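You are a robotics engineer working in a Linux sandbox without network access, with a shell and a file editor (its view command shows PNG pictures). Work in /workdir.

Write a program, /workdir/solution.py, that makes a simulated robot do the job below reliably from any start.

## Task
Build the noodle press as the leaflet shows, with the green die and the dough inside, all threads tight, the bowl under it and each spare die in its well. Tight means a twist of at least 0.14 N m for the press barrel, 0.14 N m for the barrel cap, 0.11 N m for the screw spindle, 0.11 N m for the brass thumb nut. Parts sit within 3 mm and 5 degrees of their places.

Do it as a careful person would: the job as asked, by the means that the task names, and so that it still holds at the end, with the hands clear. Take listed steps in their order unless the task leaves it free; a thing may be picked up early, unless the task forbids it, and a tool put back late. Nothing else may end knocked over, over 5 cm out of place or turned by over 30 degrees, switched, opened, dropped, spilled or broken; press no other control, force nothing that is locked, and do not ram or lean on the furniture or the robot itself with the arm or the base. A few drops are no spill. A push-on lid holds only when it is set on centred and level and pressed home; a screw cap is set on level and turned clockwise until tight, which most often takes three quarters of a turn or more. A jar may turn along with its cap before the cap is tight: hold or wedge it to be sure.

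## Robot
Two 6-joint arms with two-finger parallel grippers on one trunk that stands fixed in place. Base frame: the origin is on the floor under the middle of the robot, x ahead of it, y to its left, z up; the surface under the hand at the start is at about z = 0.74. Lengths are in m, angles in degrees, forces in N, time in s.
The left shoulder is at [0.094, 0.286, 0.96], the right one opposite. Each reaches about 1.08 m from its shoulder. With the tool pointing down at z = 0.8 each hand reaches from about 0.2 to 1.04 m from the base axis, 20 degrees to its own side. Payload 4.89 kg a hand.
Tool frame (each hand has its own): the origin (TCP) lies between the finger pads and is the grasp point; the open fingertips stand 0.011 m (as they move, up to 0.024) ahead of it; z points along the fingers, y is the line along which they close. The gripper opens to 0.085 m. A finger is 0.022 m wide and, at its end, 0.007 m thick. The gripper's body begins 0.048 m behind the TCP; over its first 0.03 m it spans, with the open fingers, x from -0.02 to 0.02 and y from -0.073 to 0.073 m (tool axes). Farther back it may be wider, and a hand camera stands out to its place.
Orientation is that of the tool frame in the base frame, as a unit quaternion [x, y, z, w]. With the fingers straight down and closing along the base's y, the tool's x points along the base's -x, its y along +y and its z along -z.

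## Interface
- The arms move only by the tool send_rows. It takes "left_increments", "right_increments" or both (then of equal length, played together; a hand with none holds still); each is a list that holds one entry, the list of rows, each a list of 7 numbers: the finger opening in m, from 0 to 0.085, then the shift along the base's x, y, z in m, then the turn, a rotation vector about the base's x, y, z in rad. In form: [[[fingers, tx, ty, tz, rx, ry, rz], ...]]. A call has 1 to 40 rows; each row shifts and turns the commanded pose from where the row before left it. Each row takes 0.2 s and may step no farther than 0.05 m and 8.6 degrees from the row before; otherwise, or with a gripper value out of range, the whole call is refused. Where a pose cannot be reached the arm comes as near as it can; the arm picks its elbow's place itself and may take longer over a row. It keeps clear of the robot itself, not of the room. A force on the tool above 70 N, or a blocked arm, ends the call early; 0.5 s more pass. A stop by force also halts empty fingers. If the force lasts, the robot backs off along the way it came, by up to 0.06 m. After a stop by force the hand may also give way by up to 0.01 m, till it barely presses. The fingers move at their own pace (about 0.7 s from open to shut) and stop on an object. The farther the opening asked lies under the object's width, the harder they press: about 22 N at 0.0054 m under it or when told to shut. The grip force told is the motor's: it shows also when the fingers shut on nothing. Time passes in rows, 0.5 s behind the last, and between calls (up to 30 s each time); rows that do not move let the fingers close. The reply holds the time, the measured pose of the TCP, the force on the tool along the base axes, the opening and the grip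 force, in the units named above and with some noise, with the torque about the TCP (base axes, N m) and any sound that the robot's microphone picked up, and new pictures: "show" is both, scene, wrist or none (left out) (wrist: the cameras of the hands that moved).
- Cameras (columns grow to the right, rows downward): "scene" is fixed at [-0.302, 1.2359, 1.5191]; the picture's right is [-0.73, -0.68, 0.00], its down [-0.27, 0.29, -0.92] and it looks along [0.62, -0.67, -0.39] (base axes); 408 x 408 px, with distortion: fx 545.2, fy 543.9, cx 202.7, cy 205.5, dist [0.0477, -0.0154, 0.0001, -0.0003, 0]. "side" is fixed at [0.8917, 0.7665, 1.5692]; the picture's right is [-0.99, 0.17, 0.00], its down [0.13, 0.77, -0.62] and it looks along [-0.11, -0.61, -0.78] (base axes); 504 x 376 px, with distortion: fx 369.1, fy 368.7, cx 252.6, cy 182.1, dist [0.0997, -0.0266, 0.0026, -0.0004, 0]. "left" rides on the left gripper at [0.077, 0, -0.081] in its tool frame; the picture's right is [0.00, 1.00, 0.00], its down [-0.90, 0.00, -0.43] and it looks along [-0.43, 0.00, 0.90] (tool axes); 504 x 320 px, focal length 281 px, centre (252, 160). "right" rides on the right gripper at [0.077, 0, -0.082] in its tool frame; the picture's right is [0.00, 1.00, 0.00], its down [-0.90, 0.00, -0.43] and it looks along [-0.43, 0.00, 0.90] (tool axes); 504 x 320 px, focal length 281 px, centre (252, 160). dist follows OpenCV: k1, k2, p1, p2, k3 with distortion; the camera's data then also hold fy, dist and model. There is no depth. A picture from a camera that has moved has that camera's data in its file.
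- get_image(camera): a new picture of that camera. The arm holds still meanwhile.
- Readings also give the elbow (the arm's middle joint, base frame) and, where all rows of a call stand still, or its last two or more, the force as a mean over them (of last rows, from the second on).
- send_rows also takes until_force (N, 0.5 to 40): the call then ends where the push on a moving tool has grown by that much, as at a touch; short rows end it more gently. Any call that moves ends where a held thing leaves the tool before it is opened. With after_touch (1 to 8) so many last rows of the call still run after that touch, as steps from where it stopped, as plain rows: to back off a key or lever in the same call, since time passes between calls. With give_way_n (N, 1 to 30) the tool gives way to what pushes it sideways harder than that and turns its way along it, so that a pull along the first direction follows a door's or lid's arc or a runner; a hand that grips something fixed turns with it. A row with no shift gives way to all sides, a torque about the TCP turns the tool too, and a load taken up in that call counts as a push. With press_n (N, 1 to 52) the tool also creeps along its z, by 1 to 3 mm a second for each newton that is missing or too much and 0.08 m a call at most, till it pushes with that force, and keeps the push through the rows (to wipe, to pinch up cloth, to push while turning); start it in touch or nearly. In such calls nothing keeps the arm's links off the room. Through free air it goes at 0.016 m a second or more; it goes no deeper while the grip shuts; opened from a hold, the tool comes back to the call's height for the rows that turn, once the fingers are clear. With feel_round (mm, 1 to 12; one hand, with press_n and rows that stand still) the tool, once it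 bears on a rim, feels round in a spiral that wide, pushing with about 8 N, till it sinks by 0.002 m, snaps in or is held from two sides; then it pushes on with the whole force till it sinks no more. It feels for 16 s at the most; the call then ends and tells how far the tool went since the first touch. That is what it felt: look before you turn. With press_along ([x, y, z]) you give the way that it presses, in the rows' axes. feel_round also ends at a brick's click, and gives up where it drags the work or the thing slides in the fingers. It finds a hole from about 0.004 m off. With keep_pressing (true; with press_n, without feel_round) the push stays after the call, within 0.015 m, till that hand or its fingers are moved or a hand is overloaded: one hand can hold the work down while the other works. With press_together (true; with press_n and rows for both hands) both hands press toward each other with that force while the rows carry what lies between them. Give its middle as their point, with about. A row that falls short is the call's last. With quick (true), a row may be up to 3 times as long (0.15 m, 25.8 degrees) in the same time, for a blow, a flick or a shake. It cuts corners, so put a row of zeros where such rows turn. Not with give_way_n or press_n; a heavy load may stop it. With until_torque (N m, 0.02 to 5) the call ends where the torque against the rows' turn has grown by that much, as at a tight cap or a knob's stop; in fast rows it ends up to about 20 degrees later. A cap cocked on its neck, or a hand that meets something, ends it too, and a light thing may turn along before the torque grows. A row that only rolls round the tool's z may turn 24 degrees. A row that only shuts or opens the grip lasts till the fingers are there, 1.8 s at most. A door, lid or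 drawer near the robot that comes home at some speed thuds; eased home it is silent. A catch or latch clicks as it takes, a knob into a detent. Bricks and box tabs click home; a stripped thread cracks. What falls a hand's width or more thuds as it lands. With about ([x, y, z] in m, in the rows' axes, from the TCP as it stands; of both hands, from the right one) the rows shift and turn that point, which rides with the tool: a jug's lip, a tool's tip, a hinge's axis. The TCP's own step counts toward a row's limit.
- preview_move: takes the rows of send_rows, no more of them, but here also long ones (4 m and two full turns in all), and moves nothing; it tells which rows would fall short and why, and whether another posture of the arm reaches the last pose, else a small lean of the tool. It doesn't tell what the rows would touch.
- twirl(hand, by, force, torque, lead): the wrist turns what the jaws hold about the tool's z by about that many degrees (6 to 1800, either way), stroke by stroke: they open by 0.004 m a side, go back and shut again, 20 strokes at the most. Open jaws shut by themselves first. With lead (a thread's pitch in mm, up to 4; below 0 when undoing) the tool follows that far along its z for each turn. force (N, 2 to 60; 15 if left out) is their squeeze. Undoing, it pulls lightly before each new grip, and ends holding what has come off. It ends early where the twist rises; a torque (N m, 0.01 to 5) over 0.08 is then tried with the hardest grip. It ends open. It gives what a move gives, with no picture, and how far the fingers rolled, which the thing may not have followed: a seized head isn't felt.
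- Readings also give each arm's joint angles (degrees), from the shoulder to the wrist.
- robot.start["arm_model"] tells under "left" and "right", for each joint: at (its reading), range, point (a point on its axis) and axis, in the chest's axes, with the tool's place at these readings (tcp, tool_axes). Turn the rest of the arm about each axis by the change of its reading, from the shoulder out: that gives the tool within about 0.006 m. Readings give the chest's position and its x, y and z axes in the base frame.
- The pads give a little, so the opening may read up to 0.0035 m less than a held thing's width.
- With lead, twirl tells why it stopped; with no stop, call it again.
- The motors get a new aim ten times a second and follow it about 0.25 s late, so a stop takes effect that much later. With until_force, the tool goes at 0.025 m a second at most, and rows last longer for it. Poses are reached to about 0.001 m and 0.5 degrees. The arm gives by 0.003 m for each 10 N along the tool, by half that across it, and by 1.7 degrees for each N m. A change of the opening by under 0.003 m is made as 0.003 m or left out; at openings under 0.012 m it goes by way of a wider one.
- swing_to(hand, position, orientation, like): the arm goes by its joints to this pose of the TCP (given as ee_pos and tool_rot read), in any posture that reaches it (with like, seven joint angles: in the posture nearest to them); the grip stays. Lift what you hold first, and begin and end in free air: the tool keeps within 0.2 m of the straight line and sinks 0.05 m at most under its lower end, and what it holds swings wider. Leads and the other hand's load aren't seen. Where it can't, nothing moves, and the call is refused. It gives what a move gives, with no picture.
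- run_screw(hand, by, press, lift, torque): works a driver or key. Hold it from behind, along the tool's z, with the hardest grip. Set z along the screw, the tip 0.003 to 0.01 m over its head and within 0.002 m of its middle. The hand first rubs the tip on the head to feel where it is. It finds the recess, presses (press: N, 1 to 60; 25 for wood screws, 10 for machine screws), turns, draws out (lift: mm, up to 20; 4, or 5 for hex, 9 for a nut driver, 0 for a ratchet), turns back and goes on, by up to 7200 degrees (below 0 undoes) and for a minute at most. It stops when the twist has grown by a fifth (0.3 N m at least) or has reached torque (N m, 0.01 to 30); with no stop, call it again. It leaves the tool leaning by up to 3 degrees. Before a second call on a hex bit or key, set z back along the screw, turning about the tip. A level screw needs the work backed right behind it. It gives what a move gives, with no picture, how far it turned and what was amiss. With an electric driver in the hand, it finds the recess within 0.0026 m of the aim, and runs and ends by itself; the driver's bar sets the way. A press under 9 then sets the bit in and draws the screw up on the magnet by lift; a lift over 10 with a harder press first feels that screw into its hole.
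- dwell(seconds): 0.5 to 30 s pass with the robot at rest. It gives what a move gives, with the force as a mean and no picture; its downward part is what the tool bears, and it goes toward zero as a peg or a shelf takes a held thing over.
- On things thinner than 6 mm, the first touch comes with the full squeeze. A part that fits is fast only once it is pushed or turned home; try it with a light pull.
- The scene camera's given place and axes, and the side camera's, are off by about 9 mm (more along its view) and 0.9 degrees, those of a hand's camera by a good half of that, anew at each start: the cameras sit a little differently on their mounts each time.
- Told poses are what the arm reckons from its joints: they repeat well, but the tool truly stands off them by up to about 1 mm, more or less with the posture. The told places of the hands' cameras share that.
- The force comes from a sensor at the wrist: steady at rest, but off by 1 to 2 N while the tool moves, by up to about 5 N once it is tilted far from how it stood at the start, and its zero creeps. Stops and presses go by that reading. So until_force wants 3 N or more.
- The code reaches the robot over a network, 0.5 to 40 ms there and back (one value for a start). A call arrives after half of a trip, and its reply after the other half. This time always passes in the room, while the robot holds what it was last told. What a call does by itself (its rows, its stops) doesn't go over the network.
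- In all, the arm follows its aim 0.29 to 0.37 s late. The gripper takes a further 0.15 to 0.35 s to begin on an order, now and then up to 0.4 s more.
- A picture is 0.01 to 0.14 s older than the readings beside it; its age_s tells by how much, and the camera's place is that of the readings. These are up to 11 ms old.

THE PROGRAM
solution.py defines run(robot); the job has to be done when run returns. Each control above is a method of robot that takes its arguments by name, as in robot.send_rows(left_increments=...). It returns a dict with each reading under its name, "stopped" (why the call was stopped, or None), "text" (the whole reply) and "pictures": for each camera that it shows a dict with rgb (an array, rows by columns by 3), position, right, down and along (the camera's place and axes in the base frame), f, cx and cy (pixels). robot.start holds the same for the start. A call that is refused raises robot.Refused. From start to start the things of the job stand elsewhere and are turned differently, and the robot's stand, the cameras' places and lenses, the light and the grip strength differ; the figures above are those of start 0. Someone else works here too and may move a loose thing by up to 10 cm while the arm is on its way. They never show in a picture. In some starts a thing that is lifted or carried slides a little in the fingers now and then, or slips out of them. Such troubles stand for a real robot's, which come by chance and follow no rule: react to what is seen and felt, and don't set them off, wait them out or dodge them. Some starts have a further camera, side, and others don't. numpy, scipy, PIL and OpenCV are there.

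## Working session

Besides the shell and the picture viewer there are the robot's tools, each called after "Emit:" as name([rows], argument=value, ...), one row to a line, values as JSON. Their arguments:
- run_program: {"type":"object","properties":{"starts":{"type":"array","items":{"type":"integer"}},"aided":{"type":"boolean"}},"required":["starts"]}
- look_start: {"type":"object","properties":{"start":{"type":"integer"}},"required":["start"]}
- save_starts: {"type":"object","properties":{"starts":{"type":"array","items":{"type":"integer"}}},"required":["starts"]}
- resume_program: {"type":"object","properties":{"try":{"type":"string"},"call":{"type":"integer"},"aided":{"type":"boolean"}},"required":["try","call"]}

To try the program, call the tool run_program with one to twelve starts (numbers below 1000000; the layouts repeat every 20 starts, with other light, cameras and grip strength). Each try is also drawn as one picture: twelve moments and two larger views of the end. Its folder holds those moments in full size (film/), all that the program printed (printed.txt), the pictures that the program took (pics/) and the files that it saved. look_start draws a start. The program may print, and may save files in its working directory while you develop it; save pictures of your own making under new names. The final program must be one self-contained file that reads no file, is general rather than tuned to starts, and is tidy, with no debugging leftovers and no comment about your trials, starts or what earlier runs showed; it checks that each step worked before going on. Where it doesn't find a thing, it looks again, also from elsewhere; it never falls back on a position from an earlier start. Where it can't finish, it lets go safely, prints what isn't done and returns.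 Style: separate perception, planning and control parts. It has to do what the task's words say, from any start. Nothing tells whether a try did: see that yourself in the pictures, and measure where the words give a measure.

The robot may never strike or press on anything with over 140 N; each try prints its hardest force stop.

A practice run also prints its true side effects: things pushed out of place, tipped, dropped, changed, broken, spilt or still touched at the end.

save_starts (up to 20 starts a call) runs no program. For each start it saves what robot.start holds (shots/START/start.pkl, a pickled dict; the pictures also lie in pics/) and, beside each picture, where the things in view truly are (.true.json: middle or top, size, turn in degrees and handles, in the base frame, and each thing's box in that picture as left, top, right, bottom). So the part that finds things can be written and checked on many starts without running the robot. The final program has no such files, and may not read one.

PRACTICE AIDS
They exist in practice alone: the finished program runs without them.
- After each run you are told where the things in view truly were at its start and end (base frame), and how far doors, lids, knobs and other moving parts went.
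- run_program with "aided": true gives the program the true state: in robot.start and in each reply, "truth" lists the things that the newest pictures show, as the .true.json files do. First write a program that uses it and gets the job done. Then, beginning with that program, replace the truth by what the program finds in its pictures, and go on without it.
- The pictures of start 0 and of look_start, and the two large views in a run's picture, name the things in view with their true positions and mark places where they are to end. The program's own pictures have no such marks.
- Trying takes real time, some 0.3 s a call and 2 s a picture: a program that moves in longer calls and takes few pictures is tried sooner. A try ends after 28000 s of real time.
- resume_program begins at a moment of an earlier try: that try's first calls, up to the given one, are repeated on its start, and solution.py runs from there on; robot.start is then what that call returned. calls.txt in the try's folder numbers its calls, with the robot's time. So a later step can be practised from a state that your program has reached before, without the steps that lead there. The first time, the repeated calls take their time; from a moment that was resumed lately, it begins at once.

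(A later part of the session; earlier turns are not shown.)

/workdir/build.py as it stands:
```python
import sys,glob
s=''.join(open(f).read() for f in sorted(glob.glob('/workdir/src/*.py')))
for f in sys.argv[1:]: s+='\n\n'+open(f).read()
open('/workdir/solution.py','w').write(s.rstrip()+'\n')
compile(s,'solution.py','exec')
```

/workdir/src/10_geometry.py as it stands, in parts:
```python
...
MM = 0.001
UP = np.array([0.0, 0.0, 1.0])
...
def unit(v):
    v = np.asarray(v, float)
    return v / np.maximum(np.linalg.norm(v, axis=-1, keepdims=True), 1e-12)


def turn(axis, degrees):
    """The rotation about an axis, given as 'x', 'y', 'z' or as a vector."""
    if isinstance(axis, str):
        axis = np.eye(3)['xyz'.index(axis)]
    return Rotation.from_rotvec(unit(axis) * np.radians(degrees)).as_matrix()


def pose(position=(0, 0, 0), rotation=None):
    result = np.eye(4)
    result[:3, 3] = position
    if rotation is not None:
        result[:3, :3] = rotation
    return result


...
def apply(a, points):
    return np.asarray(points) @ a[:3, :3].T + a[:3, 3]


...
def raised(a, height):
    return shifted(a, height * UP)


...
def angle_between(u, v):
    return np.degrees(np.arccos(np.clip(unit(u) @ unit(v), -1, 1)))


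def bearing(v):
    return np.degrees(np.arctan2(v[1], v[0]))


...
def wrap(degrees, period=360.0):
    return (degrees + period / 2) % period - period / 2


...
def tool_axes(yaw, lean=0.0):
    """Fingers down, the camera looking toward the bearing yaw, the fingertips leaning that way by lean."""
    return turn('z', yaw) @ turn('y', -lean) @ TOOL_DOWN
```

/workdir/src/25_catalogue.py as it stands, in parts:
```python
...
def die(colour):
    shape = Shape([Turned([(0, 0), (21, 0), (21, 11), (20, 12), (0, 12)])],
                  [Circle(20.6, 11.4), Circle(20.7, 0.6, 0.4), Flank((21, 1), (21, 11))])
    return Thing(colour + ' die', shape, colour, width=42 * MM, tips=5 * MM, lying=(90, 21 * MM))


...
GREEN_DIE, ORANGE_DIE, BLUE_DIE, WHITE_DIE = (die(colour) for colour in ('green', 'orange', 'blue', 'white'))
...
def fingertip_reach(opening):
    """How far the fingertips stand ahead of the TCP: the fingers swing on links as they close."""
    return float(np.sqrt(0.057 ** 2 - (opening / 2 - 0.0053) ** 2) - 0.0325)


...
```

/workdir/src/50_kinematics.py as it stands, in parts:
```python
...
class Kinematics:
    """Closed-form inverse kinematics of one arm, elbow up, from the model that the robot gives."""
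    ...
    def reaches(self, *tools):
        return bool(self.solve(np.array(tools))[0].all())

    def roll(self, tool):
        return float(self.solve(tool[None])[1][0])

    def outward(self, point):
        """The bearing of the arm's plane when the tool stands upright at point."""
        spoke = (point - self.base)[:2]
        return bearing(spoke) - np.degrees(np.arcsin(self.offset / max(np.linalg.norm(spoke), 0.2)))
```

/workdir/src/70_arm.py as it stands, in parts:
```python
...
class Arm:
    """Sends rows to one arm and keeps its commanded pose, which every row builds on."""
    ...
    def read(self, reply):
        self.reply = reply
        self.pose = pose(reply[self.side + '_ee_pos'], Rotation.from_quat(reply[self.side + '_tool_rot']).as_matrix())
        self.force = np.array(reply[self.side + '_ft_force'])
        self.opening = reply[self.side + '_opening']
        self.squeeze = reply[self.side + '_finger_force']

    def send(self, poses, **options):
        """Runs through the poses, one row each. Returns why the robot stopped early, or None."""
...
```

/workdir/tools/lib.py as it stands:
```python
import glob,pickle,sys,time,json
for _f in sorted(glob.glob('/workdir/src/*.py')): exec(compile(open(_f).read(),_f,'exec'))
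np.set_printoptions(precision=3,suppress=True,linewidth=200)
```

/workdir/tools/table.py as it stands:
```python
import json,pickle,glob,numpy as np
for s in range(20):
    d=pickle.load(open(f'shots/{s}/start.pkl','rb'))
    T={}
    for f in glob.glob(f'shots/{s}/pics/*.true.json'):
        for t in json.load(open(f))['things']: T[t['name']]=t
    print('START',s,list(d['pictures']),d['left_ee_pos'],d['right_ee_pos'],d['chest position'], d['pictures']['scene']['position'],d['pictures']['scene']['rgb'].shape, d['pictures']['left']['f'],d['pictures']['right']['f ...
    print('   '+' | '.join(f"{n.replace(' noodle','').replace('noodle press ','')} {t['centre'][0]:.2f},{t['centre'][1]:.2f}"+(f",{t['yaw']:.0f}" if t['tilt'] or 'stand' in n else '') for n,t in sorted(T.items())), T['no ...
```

```bash
cd /workdir && cat tools/bundle.py tools/guess.py tools/colours.py; python3 tools/table.py | head -80; cat shots/0/pics/*scene.true.json | head -c 2500; ls shots/0 shots/0/pics
```

```text
import sys,pickle,itertools,numpy as np,cv2
from scipy.spatial.transform import Rotation
exec(open('src/10_geometry.py').read()); exec(open('src/20_shapes.py').read())
np.set_printoptions(precision=2,suppress=True,linewidth=200)
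S=pickle.load(open('runs/004_start10/shots.pkl','rb'))
LEFT='barrel_top barrel_side barrel_end barrel_end2 cap_top cap_side dough_side bowl_side bowl_top piston_side nut_side stand_left'.split()
Z=.74
def lying(c,yaw,tilt,h): R=turn('z',yaw)@turn('y',tilt); return pose(np.array(c)-R[:,2]*h/2,R)
exec(open('tools/guess.py').read())
M={'L':np.eye(4),'R':np.eye(4)}
def cam(n): 
    p=S[n]; return pose(p['position'],Rotation.from_matrix(np.c_[p['right'],p['down'],p['along']]).as_matrix())@M['L' if n in LEFT else 'R']
def proj(q): return q[:,:2]/q[:,2:]*280.9+[251.5,159.5]
IM={n:cv2.GaussianBlur(S[n]['rgb'].astype(np.float32),(0,0),.6) for n in S}
fm=np.zeros((320,504),np.uint8); cv2.fillPoly(fm,[np.array([[0,320],[20,260],[120,210],[155,210],[155,260],[130,320]]),np.array([[504,320],[484,260],[384,210],[349,210],[349,260],[374,320]])],1)
idx={}; 
def slot(k,n,s):
    if k not in idx: idx[k]=(len(sig),n); sig.extend(s if hasattr(s,'__len__') else [s]*n)
    return slice(idx[k][0],idx[k][0]+n)
sig=[]; off={}
for h in 'LR': slot(h,6,[.006]*3+[.012]*3)
for o,(sh,T,views,s6) in OBJ.items():
    slot(o,6,s6)
    for i,e in enumerate(sh.edges): slot((o,i),3,getattr(e,'sig',[.001]*3)); off[o,i]=np.zeros(3)
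sig=np.array(sig); N=len(sig); tot=np.zeros(N)
def samples(o,n):
    sh,T,_,_=OBJ[o]; C=cam(n); eye=apply(inverse(T),C[:3,3])
    for i,e in enumerate(sh.edges):
        P,t=e.sample(eye)
        if not len(P): continue
        v=~(sh.hides(P+.4*MM*UP,eye)&sh.hides(P+.6*MM*unit(P*[1,1,0]),eye))
        if isinstance(e,Line) or hasattr(e,'shift'): B=np.tile(np.eye(3),(len(P),1,1))
        else:
            c=e.points.mean(0) if isinstance(e,Circle) else np.zeros(3)
            B=np.stack([unit((P-c)*[1,1,0]),0*P,0*P+UP],1)
        P=P+np.einsum('k,nkj->nj',off[o,i],B)
        A=inverse(C)@T; q=apply(A,P); uv=proj(q); d=unit(proj(apply(A,P+1e-4*t))-uv); nn=np.c_[-d[:,1],d[:,0]]
        v&=(uv[:,0]>4)&(uv[:,0]<499)&(uv[:,1]>4)&(uv[:,1]<315)&(q[:,2]>.03)
        v[v]&=fm[uv[v,1].astype(int),uv[v,0].astype(int)]==0
        if v.any(): yield i,e,P[v],B[v],q[v],uv[v],nn[v],A
def step(reach,dims):
    H=np.zeros((N,N));b=np.zeros(N);res=[]
    for o,(sh,T,views,_) in OBJ.items():
        for n in views:
            for i,e,P,B,q,uv,nn,A in samples(o,n):
                s=np.arange(-reach-.5,reach+.51,.25); xy=(uv[:,None]+s[:,None]*nn[:,None]).astype(np.float32)
                pr=cv2.remap(IM[n],xy[...,0],xy[...,1],cv2.INTER_CUBIC,borderMode=cv2.BORDER_REPLICATE)
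                g=np.linalg.norm(pr[:,4:]-pr[:,:-4],axis=2); s=s[2:-2]; k=(g*np.exp(-.5*(s/reach)**2)).argmax(1); r=s[k]; st=g[np.arange(len(k)),k]
                w=e.weight*(st/(st+12))**2*(k>0)*(k<len(s)-1)/(1+(r/(reach*.3))**2)
                gc=np.c_[nn*280.9/q[:,2:],-(nn*q[:,:2]).sum(1)*280.9/q[:,2]**2]; go=gc@A[:3,:3]; gw=go@T[:3,:3].T
                J=np.zeros((len(P),N)); J[:,slot('L' if n in LEFT else 'R',6,0)]=-np.c_[gc,np.cross(q,gc)]
                J[:,slot(o,6,0)]=np.c_[gw,np.cross(P@T[:3,:3].T,gw)]
                if dims: J[:,slot((o,i),3,0)]=np.einsum('nkj,nj->nk',B,go)
                H+=J.T@(J*w[:,None]);b+=J.T@(w*r);res+=list(r)
    d=np.linalg.solve(H+np.diag(1/sig**2),b-tot/sig**2); tot[:]+=d
    for h in 'LR': M[h]=M[h]@twist(d[slot(h,6,0)])
    for o in OBJ:
        sh,T,v,s6=OBJ[o]; x=d[slot(o,6,0)]; OBJ[o]=(sh,pose(T[:3,3]+x[:3],Rotation.from_rotvec(x[3:]).as_matrix()@T[:3,:3]),v,s6)
        for i in range(len(sh.edges)): off[o,i]+=d[slot((o,i),3,0)]
    return np.median(np.abs(res))
for reach,dims in [(12,0)]*5+[(6,0)]*5+[(3,0)]*5+[(3,1)]*3+[(2.5,1)]*6+[(1.5,1)]*6: m=step(reach,dims)
print('res',m,'L',tot[:6]*1e3,'R',tot[6:12]*1e3)
for o,(sh,T,v,_) in OBJ.items():
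    print(o,T[:3,3]*1e3,'yaw',round(bearing(T[:3,0]),1),'tilt',round(angle_between(T[:3,2],UP),1)); out=[]
    for i,e in enumerate(sh.edges):
        f=off[o,i]*1e3
        if isinstance(e,Circle) and not hasattr(e,'shift'): c=e.points.mean(0); out.append(f'C({np.linalg.norm(e.points[0]-c)*1e3+f[0]:.1f},{c[2]*1e3+f[2]:.1f})')
        elif isinstance(e,Flank): out.append(f'F({e.lower[0]*1e3+f[0]:.1f}@{e.lower[1]*1e3:.0f})')
        else: out.append('L(%.1f,%.1f,%.1f)'%tuple(e.points.mean(0)*1e3+f))
    print('   ',' '.join(out))
def draw(n,scale,crop):
    im=cv2.resize(S[n]['rgb'][:,:,::-1],None,fx=scale,fy=scale,interpolation=cv2.INTER_CUBIC)
    for o in OBJ:
        if n in OBJ[o][2]:
            for i,e,P,B,q,uv,nn,A in samples(o,n):
                for u in uv: cv2.circle(im,tuple(np.round(((u+.5)*scale-.5)*16).astype(int)),14,(0,255,0),-1,cv2.LINE_AA,4)
    return im[int(crop[1]*scale):int(crop[3]*scale),int(crop[0]*scale):int(crop[2]*scale)][::-1,::-1]
def sheet(names,cols,scale,crop,out):
    ims=[draw(n,scale,crop) for n in names.split()]; cv2.imwrite(out,np.vstack([np.hstack(ims[i:i+cols]) for i in range(0,len(ims),cols)]))
sheet('barrel_top barrel_side barrel_end barrel_end2 cap_side bowl_side piston_side nut_side spindle_top spindle_side wheel_side die_side',4,2.2,(142,65,362,255),'view/a.png')
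sheet('stand_front wells_side',2,2.6,(90,50,440,250),'view/b.png')
def fx(e,*s): e.sig=np.array(s)*MM; return e
def cyl(r,z0,z1): return [(r,z0),(r,z1)]
FLAT=[.002,.002,.0006,1e-5,1e-5,1e-5]; YAW=[.002,.002,.0006,1e-5,1e-5,.02]; LY=[.002,.002,.002,.02,.02,.02]
K=(.1,.1,.05)
OBJ={}
up=lambda x,y,yaw=0:pose((x,y,Z),turn('z',yaw))
OBJ['cap']=(Shape([Turned([(0,0),(29,0),(29,18),(12,18),(12,28),(7.5,28),(6,26),(6,10),(0,10)])],[Circle(28.6,18),Circle(12,28),Circle(7.8,28),Circle(12,18,.3),Flank((28.7,1),(28.7,17)),Flank((12,19),(12,27))]),up(.728,.215),['cap_top','cap_side','stand_top','collar_top','stand_front','barrel_end'],FLAT)
OBJ['bowl']=(Shape([Turned([(0,0),(47,0),(55.5,43),(53,44),(45,3),(0,3)])],[fx(Circle(55.3,43),.3,1,.5),Circle(52.8,43),fx(Circle(47,0.5),2,1,.3),Flank((47.5,3),(54,40))]),up(.448,.287),['bowl_top','bowl_side','barrel_end2'],FLAT)
OBJ['piston']=(Shape([Turned([(0,0),(18.5,0),(18.5,12),(7,12),(7,28),(0,28)])],[Circle(18.5,12),Circle(7,27.5),Circle(7,12,.3),fx(Circle(18.5,.5,.3),.5,1,.5),Flank((18.5,1),(18.5,11)),Flank((7,13),(7,27))]),up(.508,.132),['piston_side','barrel_end2'],FLAT)
OBJ['nut']=(Shape([Turned([(0,0),(8,0),(8,6),(13,6),(13,18),(0,18)])],[Circle(12.7,18),Circle(12.7,6),fx(Circle(8,0,.3),1,1,.2),Flank((13,7),(13,17))]),up(.409,.071),['nut_side','bowl_side'],FLAT)
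die=lambda:Shape([Turned([(0,0),(21,0),(21,11),(20,12),(0,12)])],[fx(Circle(20.5,11.5),.7,1,.3),Flank((21,1),(21,11))])
OBJ['orange']=(die(),up(.678,-.322),['die_side','stand_left','wheel_side'],FLAT)
OBJ['white']=(die(),up(.538,-.059),['spindle_top','spindle_side','stand_top','stand_left'],FLAT)
OBJ['blue']=(die(),up(.405,-.068),['nut_side','stand_left'],FLAT)
OBJ['holder']=(Shape([Block((-35,-35,0),(35,35,30))],[fx(l,.1,.1,.1) for l in rectangle((-35,-35),(35,35),30,1,6)]+[fx(Circle(6.7,30),1,1,.1)]),up(.535,-.19),['holder_top','holder_side','stand_top'],YAW)
OBJ['wheel']=(Shape([Turned([(36,0),(45,0),(45,10),(43,12),(38,12),(36,10)]),Turned([(0,0),(13,0),(13,12),(0,12)])],[Circle(45,9),Circle(36,9),Circle(13,12)]+rectangle((-6.2,-6.2),(6.2,6.2),12)+[Line(turn('z',a)@[15,s*3.5,9.5],turn('z',a)@[34,s*3.5,9.5]) for a in (0,90,180,270) for s in(-1,1)]),up(.531,-.412,104),['wheel_top','wheel_side'],YAW)
OBJ['barrel']=(Shape([Turned([(25,0),(30,0),(30,24),(22.5,24),(22.5,92),(19,92),(19,20),(25,20)])],[Circle(29.6,0),Circle(29.6,24),Circle(25.5,0),Circle(19,92),Circle(22.3,92),Circle(19,18),Flank((29.7,1),(29.7,23)),Flank((22,26),(22,78)),Flank((22,81),(22,91))]),lying((.613,.25,.767),17,97,.092),['barrel_top','barrel_side','barrel_end','barrel_end2','stand_top'],LY)
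sp=Shape([Turned([(0,0),(6,0),(6,52),(14,52),(14,64),(7,64),(7,76),(4,76),(4,92),(0,92)])],[Circle(13.8,52),Circle(13.8,64),Circle(5,0),Circle(3,92),Flank((5.7,3),(5.7,50)),Flank((13.8,53),(13.8,63)),Flank((3.8,78),(3.8,89))])
OBJ['spindle']=(sp,lying((.532,.004,.752),-85,83,.092),['spindle_top','spindle_side','stand_top','stand_left'],[.002,.002,.002,.02,.02,.1])

def sh(e,*s): e.shift=1; return fx(e,*s)
CX=-35;BZ=20;TZ=86
OBJ['stand']=(Shape([Block((-135,-95,0),(135,95,BZ)),Block((CX-80,-30,TZ-6),(CX+80,30,TZ)),Block((CX-80,-30,0),(CX-74,30,TZ)),Block((CX+74,-30,0),(CX+80,30,TZ)),Turned([(18,TZ),(24.5,TZ),(24.5,100),(21.7,100),(21.7,96),(18,96)],(CX,0))],
  [fx(l,.1,.1,.3) for l in rectangle((-135,-95),(135,95),BZ,1,12)]+[fx(l,1,1,1) for l in rectangle((CX-80,-30),(CX+80,30),TZ)]+[fx(Line((CX-70,-30,TZ-6),(CX+70,-30,TZ-6)),1,.1,2),sh(Circle(24.3,100,1,(CX,0)),1,1,.2),Circle(21.5,100,1,(CX,0)),Circle(18,96.5,1,(CX,0))]+[sh(Circle(22,BZ,1,(98,y)),1,1,.1) for y in(-60,0,60)]+[sh(Circle(3.5,32,1,(CX+x,36)),3,3,3) for x in(-38,38)]),up(.694,.009,-98),['stand_left','stand_top','collar_top','collar_side','stand_front','wells_top','wells_side'],YAW)
exec(open('tools/lib.py').read())
names={'green noodle die':.012,'white noodle die':.012,'orange noodle die':.012,'blue noodle die':.012,'rice dough':.035,'brass piston':.012,'brass thumb nut':.015,'barrel cap':.018,'green saucer':.005,'press barrel':.03,'enamel bowl':.01}
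im=np.full((900,1100,3),255,np.uint8); col=dict(zip(names,[(0,140,0),(90,90,90),(0,120,255),(255,0,0),(200,0,200),(0,200,200),(0,120,120),(200,200,0),(150,255,150),(255,150,150),(0,0,0)]))
P=lambda u,v:(int(480+u*420),int(400-v*300))
for f in sorted(glob.glob('runs/007*/data.pkl')):
    out,truth,_=pickle.load(open(f,'rb'))
    for side in('left','right'):
        tab=[]
        for tag,s,p,tool,op in out:
            if s!=side or tag!='survey': continue
            L=np.log(cv2.GaussianBlur(p['rgb'].astype(np.float32),(0,0),.8)+6); U=L[...,0]-L[...,1]; V=L[...,1]-L[...,2]
            m=(U>.05)&(U<.4)&(V>.2)&(L[...,1]>4.2); u0,v0,l0=np.median(U[m]),np.median(V[m]),np.median(L[...,1][m]); tab.append((u0,v0,l0))
            for y,x in zip(*[a[::1500] for a in np.nonzero(L[:200,:,1]>4)]): cv2.circle(im,P(U[y,x]-u0,V[y,x]-v0),1,(30,70,140))
            for t in truth:
                if t['name'] in names:
                    q=np.array([*t['centre'][:2],.74+names[t['name']]])-p['position']; z=q@p['along']; x,y=int(252+281*(q@p['right'])/z),int(160+281*(q@p['down'])/z)
                    if 5<x<498 and 5<y<200:
                        for dx,dy in[(0,0),(3,0),(-3,0),(0,3),(0,-3)]: cv2.circle(im,P(U[y+dy,x+dx]-u0,V[y+dy,x+dx]-v0),2,col[t['name']],-1)
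        print(f[9:16],side,np.round(tab,2).tolist())
for a in np.arange(-1,1.6,.5): cv2.putText(im,f'{a}',P(a,-1.6),0,.5,0); cv2.putText(im,f'{a}',P(-1.12,a),0,.5,0); cv2.line(im,P(a,-2),P(a,2),(220,)*3); cv2.line(im,P(-2,a),P(2,a),(220,)*3)
cv2.imwrite('view/a.png',im)
START 0 ['scene', 'right', 'left', 'side'] [0.6681, 0.4356, 1.0001] [0.5393, -0.1529, 0.9886] [-0.0001, 0.0, 0.9599] [-0.302   1.2359  1.5191] (408, 408, 3) 280.9 280.9
   barrel cap 0.76,0.52 | blue die 0.58,-0.10 | brass piston 0.95,0.40 | brass thumb nut 0.59,0.07 | enamel bowl 0.63,0.30 | green die 0.88,-0.24 | green saucer 0.82,0.40 | stand 0.80,0.07,-93 | orange die 0.79,-0.32 | press barrel 0.98,0.21,138 | red hand wheel 0.61,-0.26 | rice dough 0.89,0.26 | screw spindle 0.83,-0.42,-52 | spindle holder 0.69,-0.14 | white die 0.89,-0.17 [0.74, 0.84]
START 1 ['scene', 'right', 'left', 'side'] [0.6329, 0.4268, 0.9967] [0.531, -0.1802, 1.0939] [-0.0001, 0.0, 0.9599] [0.0186 0.7111 1.2487] (408, 408, 3) 280.9 280.9
   barrel cap 0.38,0.07 | blue die 0.62,-0.23 | brass piston 0.51,0.12 | brass thumb nut 0.68,-0.33 | enamel bowl 0.47,0.35 | green die 0.85,0.01 | green saucer 0.67,0.35 | stand 0.68,0.06,-89 | orange die 0.48,-0.07 | press barrel 0.82,0.34,-147 | red hand wheel 0.49,-0.37 | rice dough 0.80,0.24 | screw spindle 0.34,-0.13,101 | spindle holder 0.54,-0.19 | white die 0.47,0.04 [0.74, 0.84]
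START 2 ['scene', 'right', 'left', 'side'] [0.6174, 0.2813, 1.0572] [0.5299, -0.1834, 1.0913] [0.0, -0.0001, 0.9599] [-0.0607  1.0646  1.2672] (408, 408, 3) 280.9 280.9
   barrel cap 0.82,0.49 | blue die 0.76,-0.39 | brass piston 0.87,0.24 | brass thumb nut 0.91,-0.19 | enamel bowl 0.69,0.42 | green die 0.83,-0.16 | green saucer 0.82,0.35 | stand 0.83,0.03,-91 | orange die 0.81,-0.27 | press barrel 0.57,0.14,136 | red hand wheel 0.66,-0.29 | rice dough 1.01,0.15 | screw spindle 0.64,-0.41,-20 | spindle holder 0.69,-0.19 | white die 0.66,-0.09 [0.74, 0.84]
START 3 ['scene', 'right', 'left', 'side'] [0.5371, 0.1601, 1.0072] [0.5313, -0.3476, 1.0764] [0.0001, 0.0001, 0.9601] [0.111  0.7396 1.15  ] (408, 408, 3) 280.9 280.9
   barrel cap 0.50,-0.11 | blue die 0.69,-0.43 | brass piston 0.47,0.33 | brass thumb nut 0.71,-0.29 | enamel bowl 0.34,0.08 | green die 0.77,-0.45 | green saucer 0.67,0.25 | stand 0.67,-0.09,-91 | orange die 0.86,-0.01 | press barrel 0.75,0.14,99 | red hand wheel 0.39,-0.47 | rice dough 0.59,0.22 | screw spindle 0.35,-0.21,-156 | spindle holder 0.54,-0.29 | white die 0.49,-0.22 [0.74, 0.84]
START 4 ['scene', 'right', 'left', 'side'] [0.6357, 0.1641, 1.0309] [0.6079, -0.2906, 1.0764] [-0.0, -0.0001, 0.9599] [0.0804 0.7618 1.11  ] (408, 408, 3) 280.9 280.9
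   barrel cap 0.57,0.05 | blue die 0.52,-0.07 | brass piston 0.71,0.33 | brass thumb nut 0.66,-0.32 | enamel bowl 0.48,0.18 | green die 0.83,-0.39 | green saucer 0.72,0.25 | stand 0.72,-0.12,179 | orange die 0.63,-0.46 | press barrel 0.79,0.09,-104 | red hand wheel 0.44,-0.24 | rice dough 0.49,0.30 | screw spindle 0.77,-0.30,-78 | spindle holder 0.58,-0.29 | white die 0.72,-0.42 [0.74, 0.84]
START 5 ['scene', 'right', 'left', 'side'] [0.6036, 0.3582, 1.0547] [0.6189, -0.2138, 1.0297] [0.0, -0.0, 0.9601] [0.3303 0.8793 1.1437] (408, 408, 3) 280.9 280.9
   barrel cap 0.93,0.25 | blue die 0.68,-0.42 | brass piston 0.69,0.35 | brass thumb nut 0.78,-0.20 | enamel bowl 0.52,0.17 | green die 0.46,-0.24 | green saucer 0.77,0.35 | stand 0.76,0.09,-91 | orange die 0.78,-0.27 | press barrel 0.78,0.46,-45 | red hand wheel 0.57,0.01 | rice dough 0.93,0.07 | screw spindle 0.79,-0.11,-57 | spindle holder 0.64,-0.19 | white die 0.87,-0.20 [0.74, 0.84]
START 6 ['scene', 'right', 'left', 'side'] [0.5365, 0.1626, 1.0523] [0.6875, -0.3209, 1.0044] [0.0002, 0.0001, 0.96] [ 0.3234 -1.2502  1.3614] (408, 408, 3) 280.9 280.9
   barrel cap 0.42,0.19 | blue die 0.55,0.05 | brass piston 0.59,0.32 | brass thumb nut 0.57,-0.13 | enamel bowl 0.61,0.19 | green die 0.89,0.00 | green saucer 0.72,0.30 | leaflet 0.99,-0.28 | stand 0.72,-0.02,-89 | orange die 0.71,-0.22 | press barrel 0.87,0.17,-94 | red hand wheel 0.49,-0.39 | rice dough 0.47,0.10 | screw spindle 0.47,-0.15,-67 | spindle holder 0.58,-0.24 | white die 0.84,-0.22 [0.74, 0.84]
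START 7 ['scene', 'right', 'left', 'side'] [0.707, 0.2843, 1.0123] [0.701, -0.3314, 1.0166] [0.0001, -0.0001, 0.96] [ 0.3074 -0.8741  1.2017] (408, 408, 3) 280.9 280.9
   barrel cap 0.53,0.33 | blue die 0.73,-0.28 | brass piston 0.45,0.08 | brass thumb nut 0.71,-0.37 | enamel bowl 0.56,0.15 | green die 0.77,-0.38 | green saucer 0.77,0.25 | leaflet 1.02,-0.22 | stand 0.70,-0.06,14 | orange die 0.43,-0.22 | press barrel 0.90,0.36,5 | red hand wheel 0.60,-0.44 | rice dough 1.00,0.10 | screw spindle 0.83,-0.28,146 | spindle holder 0.64,-0.29 | white die 0.53,-0.23 [0.74, 0.84]
START 8 ['scene', 'right', 'left', 'side'] [0.6007, 0.284, 1.0711] [0.667, -0.3144, 1.0238] [-0.0001, -0.0, 0.9598] [0.0894 0.6826 1.2406] (408, 408, 3) 280.9 280.9
   barrel cap 0.67,0.21 | blue die 0.86,-0.36 | brass piston 0.99,0.20 | brass thumb nut 0.83,-0.28 | enamel bowl 0.60,0.39 | green die 0.79,-0.44 | green saucer 0.77,0.30 | leaflet 1.03,-0.26 | stand 0.78,0.00,-91 | orange die 0.62,-0.07 | press barrel 0.54,0.04,-112 | red hand wheel 0.60,-0.45 | rice dough 0.76,0.40 | screw spindle 0.52,-0.10,-74 | spindle holder 0.64,-0.24 | white die 0.75,-0.21 [0.74, 0.84]
START 9 ['scene', 'right', 'left', 'side'] [0.6073, 0.1637, 1.0983] [0.5984, -0.3854, 1.0422] [0.0001, 0.0001, 0.96] [0.145  0.5765 1.218 ] (408, 408, 3) 280.9 280.9
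   barrel cap 0.55,0.19 | blue die 0.57,0.03 | brass piston 0.55,0.30 | brass thumb nut 0.65,-0.07 | enamel bowl 0.67,0.22 | green die 0.70,-0.34 | green saucer 0.77,0.30 | stand 0.79,-0.12,-91 | orange die 0.85,-0.35 | press barrel 0.96,0.09,145 | red hand wheel 0.62,-0.46 | rice dough 0.64,0.04 | screw spindle 0.57,-0.11,-28 | spindle holder 0.64,-0.24 | white die 0.62,-0.32 [0.74, 0.84]
START 10 ['scene', 'right', 'left', 'side'] [0.5036, 0.3186, 1.0836] [0.5752, -0.1487, 1.0685] [0.0, -0.0002, 0.9598] [1.1000e-03 6.2750e-01 1.2935e+00] (408, 408, 3) 280.9 280.9
   barrel cap 0.73,0.21 | blue die 0.41,-0.07 | brass piston 0.51,0.13 | brass thumb nut 0.41,0.07 | enamel bowl 0.45,0.29 | green die 0.34,-0.28 | green saucer 0.67,0.35 | leaflet 0.94,-0.24 | stand 0.69,0.01,-98 | orange die 0.68,-0.32 | press barrel 0.61,0.25,17 | red hand wheel 0.53,-0.41 | rice dough 0.64,0.43 | screw spindle 0.53,0.00,157 | spindle holder 0.54,-0.19 | white die 0.54,-0.06 [0.74, 0.84]
START 11 ['scene', 'right', 'left', 'side'] [0.693, 0.2322, 0.9889] [0.5813, -0.3239, 1.0514] [-0.0, 0.0002, 0.9601] [ 0.0556 -1.2444  1.2132] (408, 408, 3) 280.9 280.9
   barrel cap 0.48,0.08 | blue die 0.67,-0.34 | brass piston 0.54,-0.01 | brass thumb nut 0.43,-0.07 | enamel bowl 0.47,0.27 | green die 0.48,-0.47 | green saucer 0.67,0.20 | leaflet 0.95,-0.31 | stand 0.69,-0.11,-85 | orange die 0.77,-0.29 | press barrel 0.84,0.17,100 | red hand wheel 0.62,-0.48 | rice dough 0.60,0.25 | screw spindle 0.55,-0.17,-46 | spindle holder 0.54,-0.34 | white die 0.46,-0.22 [0.74, 0.84]
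START 12 ['scene', 'right', 'left', 'side'] [0.5135, 0.2245, 1.062] [0.7143, -0.3348, 1.004] [0.0, -0.0001, 0.9599] [0.0309 0.5465 1.2155] (408, 408, 3) 280.9 280.9
   barrel cap 0.49,0.17 | blue die 0.56,-0.39 | brass piston 0.60,0.14 | brass thumb nut 0.70,0.11 | enamel bowl 0.47,-0.01 | green die 0.47,-0.13 | green saucer 0.72,0.25 | leaflet 1.00,-0.20 | stand 0.72,-0.09,-86 | orange die 0.77,-0.28 | press barrel 0.89,0.12,-129 | red hand wheel 0.43,-0.39 | rice dough 0.61,0.33 | screw spindle 0.41,-0.24,-161 | spindle holder 0.58,-0.29 | white die 0.79,-0.47 [0.74, 0.84]
START 13 ['scene', 'right', 'left', 'side'] [0.6653, 0.2197, 1.0199] [0.5485, -0.3256, 1.0153] [0.0001, -0.0, 0.9599] [0.057  0.9155 1.4142] (408, 408, 3) 280.9 280.9
   barrel cap 0.55,-0.04 | blue die 0.42,-0.12 | brass piston 0.82,0.14 | brass thumb nut 0.73,-0.34 | enamel bowl 0.40,0.17 | green die 0.83,-0.31 | green saucer 0.72,0.25 | stand 0.70,-0.04,-88 | orange die 0.85,0.00 | press barrel 0.94,0.09,161 | red hand wheel 0.58,-0.48 | rice dough 0.91,0.20 | screw spindle 0.52,-0.14,80 | spindle holder 0.58,-0.29 | white die 0.82,-0.24 [0.74, 0.84]
START 14 ['scene', 'right', 'left', 'side'] [0.6302, 0.2871, 1.0006] [0.5655, -0.2898, 1.0334] [-0.0001, -0.0001, 0.96] [ 0.2449 -0.859   1.1413] (408, 408, 3) 280.9 280.9
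   barrel cap 0.73,0.08 | blue die 0.55,-0.22 | brass piston 1.01,0.12 | brass thumb nut 0.63,-0.23 | enamel bowl 0.51,0.09 | green die 0.51,-0.35 | green saucer 0.77,0.20 | stand 0.77,-0.12,-90 | orange die 0.81,-0.34 | press barrel 0.76,0.36,-74 | red hand wheel 0.68,-0.50 | rice dough 0.86,0.24 | screw spindle 0.57,-0.14,-73 | spindle holder 0.64,-0.34 | white die 0.74,-0.35 [0.74, 0.84]
START 15 ['scene', 'right', 'left', 'side'] [0.5634, 0.3962, 1.086] [0.5492, -0.1082, 1.0857] [0.0001, 0.0, 0.9599] [ 0.1796 -0.8638  1.0796] (408, 408, 3) 280.9 280.9
   barrel cap 0.55,0.20 | blue die 0.60,-0.14 | brass piston 0.63,0.04 | brass thumb nut 0.56,0.00 | enamel bowl 0.66,0.24 | green die 0.82,-0.38 | green saucer 0.77,0.30 | stand 0.81,0.01,90 | orange die 0.77,-0.25 | press barrel 0.88,0.20,-160 | red hand wheel 0.61,-0.45 | rice dough 0.70,0.38 | screw spindle 0.68,-0.05,-6 | spindle holder 0.64,-0.24 | white die 0.50,0.01 [0.74, 0.84]
START 16 ['scene', 'right', 'left', 'side'] [0.6782, 0.2652, 1.0075] [0.553, -0.2718, 1.0606] [0.0, 0.0001, 0.9599] [0.3029 0.7381 1.1882] (408, 408, 3) 280.9 280.9
   barrel cap 0.59,-0.07 | blue die 0.73,-0.44 | brass piston 0.89,0.14 | brass thumb nut 0.87,-0.33 | enamel bowl 0.57,0.26 | green die 0.52,-0.38 | green saucer 0.77,0.25 | stand 0.77,-0.07,-90 | orange die 0.72,-0.27 | press barrel 0.74,0.14,86 | red hand wheel 0.66,-0.56 | rice dough 0.76,0.37 | screw spindle 0.58,-0.19,126 | spindle holder 0.64,-0.29 | white die 0.80,-0.34 [0.74, 0.84]
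START 17 ['scene', 'right', 'left', 'side'] [0.4992, 0.2558, 1.0642] [0.5191, -0.211, 1.0969] [-0.0001, 0.0, 0.9599] [-0.2337 -1.3239  1.4939] (408, 408, 3) 280.9 280.9
   barrel cap 0.63,0.40 | blue die 0.62,0.03 | brass piston 0.61,0.18 | brass thumb nut 0.60,-0.29 | enamel bowl 0.72,0.26 | green die 0.89,-0.33 | stand 0.80,0.01,-84 | orange die 0.84,-0.20 | press barrel 0.87,0.22,-23 | red hand wheel 0.70,-0.43 | rice dough 0.98,0.16 | screw spindle 0.74,-0.29,-130 | spindle holder 0.69,-0.19 | white die 0.60,-0.17 [0.74, 0.84]
START 18 ['scene', 'right', 'left', 'side'] [0.6646, 0.152, 1.0266] [0.6106, -0.2896, 0.9966] [-0.0002, 0.0, 0.96] [-0.0183  0.8959  1.1902] (408, 408, 3) 280.9 280.9
   barrel cap 0.54,0.01 | blue die 0.60,-0.21 | brass piston 0.95,0.15 | brass thumb nut 0.61,-0.07 | enamel bowl 0.45,0.17 | green die 0.72,-0.33 | green saucer 0.77,0.20 | leaflet 1.03,-0.28 | stand 0.76,-0.07,90 | orange die 0.85,-0.33 | press barrel 0.98,0.03,115 | red hand wheel 0.54,-0.53 | rice dough 0.62,0.14 | screw spindle 0.52,-0.33,142 | spindle holder 0.64,-0.34 | white die 0.73,-0.50 [0.74, 0.84]
START 19 ['scene', 'right', 'left', 'side'] [0.5742, 0.2809, 1.0565] [0.5718, -0.1839, 1.0694] [0.0, 0.0001, 0.9601] [-0.0349  0.7284  1.1598] (408, 408, 3) 280.9 280.9
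   barrel cap 0.58,0.11 | blue die 0.51,-0.15 | brass piston 0.49,0.28 | brass thumb nut 0.74,-0.35 | enamel bowl 0.51,-0.04 | green die 0.58,-0.16 | green saucer 0.72,0.30 | stand 0.74,-0.02,-93 | orange die 0.83,-0.24 | press barrel 0.58,0.43,149 | red hand wheel 0.57,-0.37 | rice dough 0.85,0.28 | screw spindle 0.47,-0.25,-167 | spindle holder 0.58,-0.24 | white die 0.74,-0.22 [0.74, 0.84]
{"time_s": 0.0, "things": [{"name": "noodle press stand", "centre": [0.796, 0.075, 0.79], "size": [0.27, 0.19, 0.1], "yaw": -93.0, "tilt": 0, "foot_top_z": [0.74, 0.84], "box": [149, 197, 249, 249]}, {"name": "enamel bowl", "centre": [0.629, 0.3, 0.762], "size": [0.111, 0.111, 0.044], "yaw": 79.0, "tilt": 0, "foot_top_z": [0.74, 0.784], "box": [166, 249, 208, 281]}, {"name": "green noodle die", "centre": [0.876, -0.244, 0.746], "size": [0.042, 0.042, 0.012], "yaw": -134.0, "tilt": 0, "foot_top_z": [0.74, 0.752], "box": [237, 189, 249, 197]}, {"name": "white noodle die", "centre": [0.888, -0.166, 0.746], "size": [0.042, 0.042, 0.012], "yaw": -67.0, "tilt": 0, "foot_top_z": [0.74, 0.752], "box": [221, 194, 233, 201]}, {"name": "orange noodle die", "centre": [0.794, -0.318, 0.746], "size": [0.042, 0.042, 0.012], "yaw": 126.0, "tilt": 0, "foot_top_z": [0.74, 0.752], "box": [267, 190, 279, 197]}, {"name": "blue noodle die", "centre": [0.584, -0.095, 0.746], "size": [0.042, 0.042, 0.012], "yaw": 77.0, "tilt": 0, "foot_top_z": [0.74, 0.752], "box": [278, 226, 291, 234]}, {"name": "rice dough", "centre": [0.892, 0.263, 0.761], "size": [0.035, 0.034, 0.042], "yaw": 29.0, "tilt": 0, "foot_top_z": [0.74, 0.782], "box": [129, 224, 141, 239]}, {"name": "brass piston", "centre": [0.954, 0.395, 0.754], "size": [0.037, 0.037, 0.028], "yaw": 16.0, "tilt": 0, "foot_top_z": [0.74, 0.768], "box": [82,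 236, 94, 248]}, {"name": "red hand wheel", "centre": [0.61, -0.263, 0.746], "size": [0.09, 0.09, 0.012], "yaw": -163.0, "tilt": 0, "foot_top_z": [0.74, 0.752], "box": [293, 206, 321, 219]}, {"name": "press barrel", "centre": [0.984, 0.213, 0.767], "size": [0.06, 0.06, 0.092], "yaw": 138.0, "tilt": 97, "foot_top_z": [0.732, 0.802], "box": [120, 201, 138, 230]}, {"name": "barrel cap", "centre": [0.756, 0.519, 0.754], "size": [0.058, 0.058, 0.028], "yaw": 171.0, "tilt": 0, "foot_top_z": [0.74, 0.768], "box": [82, 274, 105, 292]}, {"name": "screw spindle", "centre": [0.829, -0.416, 0.752], "size": [0.028, 0.028, 0.092], "yaw": -52.0, "tilt": 82, "foot_top_z": [0.729, 0.776], "box": [270, 179, 292, 186]}, {"name": "brass thumb nut", "centre": [0.594, 0.075, 0.749], "size": [0.026, 0.026, 0.018], "yaw": 170.0, "tilt": 0, "foot_top_z": [0.74, 0.758], "box": [244, 242, 253, 250]}, {"name": "spindle holder", "centre": [0.685, -0.14, 0.755], "size": [0.07, 0.07, 0.03], "yaw": -90.0, "tilt": 0, "foot_top_z": [0.74, 0.77], "box": [254, 204, 282, 224]}, {"name": "green saucer", "centre": [0.shots/0:
pics
start.pkl

shots/0/pics:
000_left.json
000_left.png
000_left.true.json
000_right.json
000_right.png
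000_right.true.json
000_scene.json
000_scene.png
000_scene.true.json
000_side.json
000_side.png
000_side.true.json
```

View /workdir/start0/pics/000_side.png

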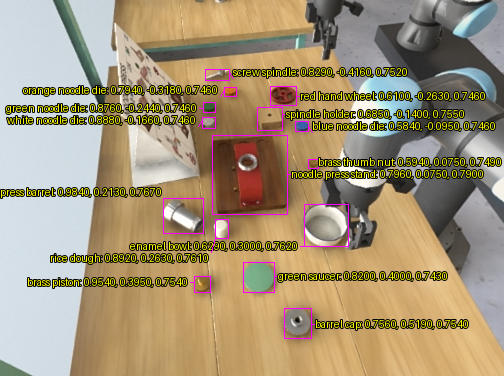

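```bash
cd /workdir && cat > dev/exp.py <<'EOF'
import pickle
Z=.74
class X:
    def __init__(s,robot):
        s.robot=robot
        s.arms={k:Arm(robot,k) for k in('left','right')}
        m=robot.start.get('arm_model') or pickle.load(open('/workdir/shots/10/start.pkl','rb'))['arm_model']
        s.kin={k:Kinematics(m[k],np.array([0,0,.96])) for k in s.arms}
    def go(s,k,T,step=.04,**o):
        a=s.arms[k];A=a.aim;kin=s.kin[k]
        if not kin.reaches(T): print('no reach',k,T[:3,3],kin.roll(T))
        def dec(T):
            z=T[:3,2]; ax=np.cross(-UP,z); sw=unit(ax)*np.radians(angle_between(-UP,z))
            y=bearing(-(Rotation.from_rotvec(-sw).as_matrix()@T[:3,0])); o=kin.outward(T[:3,3]); return np.r_[T[:3,3],sw,o+wrap(y-o)]
        p,q=dec(A),dec(T); n=int(max(np.linalg.norm((p-q)[:3])/step,(np.degrees(np.linalg.norm((p-q)[3:6]))+abs(p[6]-q[6]))/8))+1
        P=[p+(q-p)*t for t in list(np.arange(1,n+1)/n)+([] if o else [1])]
        r=a.send([pose(v[:3],Rotation.from_rotvec(v[3:6]).as_matrix()@tool_axes(v[6])) for v in P],**o)
        if r and not o: print('STOP',r)
        return r
    def over(s,k,T,z):
        a=s.arms[k]
        s.go(k,raised(a.aim,max(0,z-a.aim[2,3]))); s.go(k,raised(T,max(0,z-T[2,3]))); s.go(k,T)
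    def jaws(s,k,w):
        a=s.arms[k]; a.jaws=w; a.send([a.aim]*4)
    def truth(s,k,name):
        r=s.robot.get_image(camera=k)
        for t in r['truth']:
            if name in t['name']: print('   truth',t['name'],t['centre'],t['yaw'],t['tilt']); return t
        print('   not seen',name)
    def say(s,k,tag):
        a=s.arms[k]; print(tag,np.round(a.pose[:3,3]*1e3-[0,0,740],1),'F',np.round(a.force,1),'M',np.round(a.reply[k+'_torque'],3),'open',a.opening,a.squeeze,a.reply['stopped'])
    def down(s,k,d,f=3):
        a=s.arms[k]; return s.go(k,raised(a.aim,-d),step=.002,until_force=f)
    def text(s,r): print('   |',' | '.join(l for l in r['text'].split('\n') if not l.startswith(('left_','right_','chest','clock','truth')))[:700])
    def twirl(s,k,**o):
        a=s.arms[k]; r=s.robot.twirl(hand=k,**o); a.read(r); a.aim=a.pose.copy(); a.jaws=min(a.opening,.085); s.say(k,'twirl'); s.text(r); print([q for q in r if not q.startswith(('left','right'))])
    def pick(s,k,thing,xy,yaw,z=Z,shut=0,pre=.012):
        T=pose([*xy,z+thing.tips+fingertip_reach(thing.width)],tool_axes(yaw))
        s.arms[k].jaws=min(.085,thing.width+pre)
        s.over(k,raised(T,.06),1.0); s.go(k,T); s.jaws(k,shut); s.say(k,'grip '+thing.name)
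EOF
cat > dev/e1.py <<'EOF'
def run(robot):
    x=X(robot); R,L='right','left'
    x.over(L,pose([.35,.55,1.04],tool_axes(0)),1.04)
    ST=pose([.694,.009,Z],turn('z',-98))
    def at(xy,z): return apply(ST,[xy[0]*MM,xy[1]*MM,z*MM])
    h=GREEN_DIE.tips+fingertip_reach(.042)
    for die,xy,dst,off in[(ORANGE_DIE,(.678,-.322),at((98,0),20),0),(BLUE_DIE,(.405,-.068),at((98,60),20),.002),(WHITE_DIE,(.538,-.059),at((98,-60),20),.003),(GREEN_DIE,(.34,-.28),at((-35,0),100),.0015)]:
        x.over(R,pose([*xy,.9],tool_axes(0)),1.0); t=x.truth(R,die.name.split()[0]+' noodle'); 
        x.pick(R,die,t['centre'][:2],0)
        x.over(R,pose(dst+[off,0,h+.008],tool_axes(82 if die is ORANGE_DIE or 1 else 0)),.92); x.truth(R,'stand')
        x.down(R,.02); x.say(R,'touch'); print('  bottom',round((x.arms[R].pose[2,3]-h-Z)*1e3,1))
        a=x.arms[R]; a.send([a.aim]*3,press_n=8,feel_round=4); x.say(R,'felt'); x.text(a.reply); print('  bottom',round((x.arms[R].pose[2,3]-h-Z)*1e3,1))
        x.jaws(R,.05); x.go(R,raised(a.aim,.05)); x.truth(R,die.name.split()[0]+' noodle'); print('  want',dst)
    x.truth(R,'stand')
EOF
python3 build.py dev/exp.py dev/e1.py
```

```text
(no output)
```

Emit:
run_program(starts=[10], aided=true)

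```text
start 10: the program ran to its end; ended at 141 s after 76 calls; force stops 0; side effects: none; picture: runs/008_start10/film.png
truly, at the start (base frame, m): noodle press stand middle [0.694, 0.009, 0.79], turned -98.0 degrees; enamel bowl middle [0.448, 0.287, 0.762], turned 17.0 degrees; green noodle die middle [0.336, -0.277, 0.746], turned -178.0 degrees; white noodle die middle [0.538, -0.059, 0.746], turned -110.0 degrees; orange noodle die middle [0.678, -0.322, 0.746], turned 68.0 degrees; blue noodle die middle [0.405, -0.068, 0.746], turned 162.0 degrees; rice dough middle [0.64, 0.426, 0.761], turned -7.0 degrees; brass piston middle [0.508, 0.132, 0.754], turned 145.0 degrees; red hand wheel middle [0.531, -0.412, 0.746], turned 104.0 degrees; press barrel middle [0.613, 0.25, 0.767], turned 17.0 degrees; barrel cap middle [0.728, 0.215, 0.754], turned -61.0 degrees; screw spindle middle [0.532, 0.004, 0.752], turned 157.0 degrees; brass thumb nut middle [0.409, 0.071, 0.749], turned -80.0 degrees; spindle holder middle [0.535, -0.19, 0.755], turned -90.0 degrees; green saucer middle [0.67, 0.35, 0.743], turned -90.0 degrees; leaflet middle [0.944, -0.24, 0.873], turned -87.0 degrees
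truly, at the end (base frame, m): noodle press stand middle [0.693, 0.008, 0.79], turned -99.0 degrees; enamel bowl middle [0.448, 0.287, 0.762], turned 17.0 degrees; green noodle die middle [0.698, 0.042, 0.843], turned -95.0 degrees; white noodle die middle [0.619, -0.081, 0.762], turned -26.0 degrees; orange noodle die middle [0.678, -0.089, 0.762], turned 152.0 degrees; blue noodle die middle [0.737, -0.098, 0.762], turned -114.0 degrees; rice dough middle [0.64, 0.426, 0.761], turned -7.0 degrees; brass piston middle [0.508, 0.132, 0.754], turned 145.0 degrees; red hand wheel middle [0.531, -0.412, 0.746], turned 104.0 degrees; press barrel middle [0.613, 0.25, 0.767], turned 17.0 degrees; barrel cap middle [0.728, 0.215, 0.754], turned -61.0 degrees; screw spindle middle [0.518, 0.017, 0.753], turned 144.0 degrees; brass thumb nut middle [0.409, 0.071, 0.749], turned -80.0 degrees; spindle holder middle [0.535, -0.19, 0.755], turned -90.0 degrees; green saucer middle [0.67, 0.35, 0.743], turned -90.0 degrees; leaflet middle [0.944, -0.24, 0.873], turned -87.0 degrees
[240.0, -100.0] | the right tool went since the first touch: [-0.0051, -0.0019, -0.0038] | stopped in row 3 (right hand): it sank and bears again, or is held from two sides; the commanded pose is now the measured one
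  bottom 15.9
   truth blue noodle die [0.737, -0.098, 0.762] -114.0 0
  want [ 0.73977712 -0.09639666  0.76      ]
   truth white noodle die [0.538, -0.059, 0.746] -110.0 0
grip white die [538.3 -59.2  29.2] F [-0.4 -1.2  6.4] M [0.07 0.11 0.02] open 0.042 40.6 None
   truth noodle press stand [0.693, 0.008, 0.79] -99.0 0
touch [624.7 -79.9  49. ] F [0.4 0.  0.7] M [0.02 0.06 0.  ] open 0.042 40.8 stopped in row 6 (right hand): the force on the tool changed by as much as was asked; the commanded pose now lies on the row's line, as far along as the tool got
  bottom 21.7
felt [618.7 -80.3  44.9] F [0.4 1.  1.1] M [-0.08  0.    0.  ] open 0.042 40.6 stopped in row 3 (right hand): it sank and bears again, or is held from two sides; the commanded pose is now the measured one
   | right joints allow a turn about the tool's z of: [240.0, -110.0] | the right tool went since the first touch: [-0.0062, -0.0007, -0.0037] | stopped in row 3 (right hand): it sank and bears again, or is held from two sides; the commanded pose is now the measured one
  bottom 17.6
   truth white noodle die [0.619, -0.081, 0.762] -26.0 0
  want [ 0.62094495 -0.07969588  0.76      ]
   truth green noodle die [0.336, -0.277, 0.746] -178.0 0
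grip green die [ 335.8 -278.    27.7] F [0.4 0.5 1. ] M [-0.08  0.04  0.  ] open 0.042 41.3 None
   truth noodle press stand [0.693, 0.008, 0.79] -99.0 0
touch [700.1  43.1 127. ] F [ 0.8 -0.1  1.2] M [0.   0.09 0.  ] open 0.042 40.6 stopped in row 7 (right hand): the force on the tool changed by as much as was asked; the commanded pose now lies on the row's line, as far along as the tool got
  bottom 99.7
felt [697.2  41.8 124.5] F [1.8 1.  1.2] M [-0.08  0.1  -0.01] open 0.042 41.0 stopped in row 3 (right hand): it sank and bears again, or is held from two sides; the commanded pose is now the measured one
   | right joints allow a turn about the tool's z of: [230.0, -110.0] | the right tool went since the first touch: [-0.0029, -0.0013, -0.0025] | stopped in row 3 (right hand): it sank and bears again, or is held from two sides; the commanded pose is now the measured one
  bottom 97.2
   truth green noodle die [0.698, 0.042, 0.843] -95.0 0
  want [0.69887106 0.04365938 0.84      ]
   truth noodle press stand [0.693, 0.008, 0.79] -99.0 0
```

```bash
cd /workdir && cut -c1-230 runs/008_start10/printed.txt | head -16; tail -3 runs/008_start10/calls.txt | cut -c1-200; ls runs/008_start10/pics | head -30
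```

```text
   truth orange noodle die [0.678, -0.322, 0.746] 68.0 0
grip orange die [ 678.1 -322.2   28. ] F [-0.1  0.2  0.3] M [-0.03 -0.03  0.01] open 0.042 41.0 None
   truth noodle press stand [0.694, 0.009, 0.79] -98.0 0
touch [680.2 -88.   44.1] F [0.7 0.  0.7] M [-0.04  0.12  0.  ] open 0.042 40.0 stopped in row 9 (right hand): the force on the tool changed by as much as was asked; the commanded pose now lies on the row's line, as far along as t
  bottom 16.8
felt [678.1 -88.7  44.3] F [ 0.8 -0.3  0.1] M [0.01 0.11 0.  ] open 0.042 40.8 stopped in row 3 (right hand): it sank and bears again, or is held from two sides; the commanded pose is now the measured one
   | right joints allow a turn about the tool's z of: [240.0, -110.0] | the right tool went since the first touch: [-0.0023, -0.0006, 0.0003] | stopped in row 3 (right hand): it sank and bears again, or is held from two sides; the
  bottom 17.0
   truth orange noodle die [0.678, -0.089, 0.762] 152.0 0
  want [ 0.68036104 -0.08804627  0.76      ]
   truth blue noodle die [0.405, -0.068, 0.746] 162.0 0
grip blue die [405.4 -67.7  27.5] F [0.7 0.  0.4] M [-0.01  0.08  0.  ] open 0.0415 41.0 None
   truth noodle press stand [0.693, 0.009, 0.79] -98.0 0
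touch [742.4 -96.1  47.2] F [0.3 0.6 1.7] M [-0.07  0.02  0.  ] open 0.0415 39.9 stopped in row 7 (right hand): the force on the tool changed by as much as was asked; the commanded pose now lies on the row's line, as far along as 
  bottom 19.9
felt [737.4 -98.   43.2] F [0.5 0.  0.5] M [-0.02  0.1   0.  ] open 0.0415 40.6 stopped in row 3 (right hand): it sank and bears again, or is held from two sides; the commanded pose is now the measured one
74 140.9 s send_rows
75 140.9 s get_image
76 141.0 s get_image
000_left.json
000_left.png
000_right.json
000_right.png
000_scene.json
000_scene.png
000_side.json
000_side.png
008_right.json
008_right.png
020_right.json
020_right.png
026_right.json
026_right.png
031_right.json
031_right.png
042_right.json
042_right.png
048_right.json
048_right.png
053_right.json
053_right.png
064_right.json
064_right.png
070_right.json
070_right.png
075_right.json
075_right.png
086_right.json
086_right.png
```

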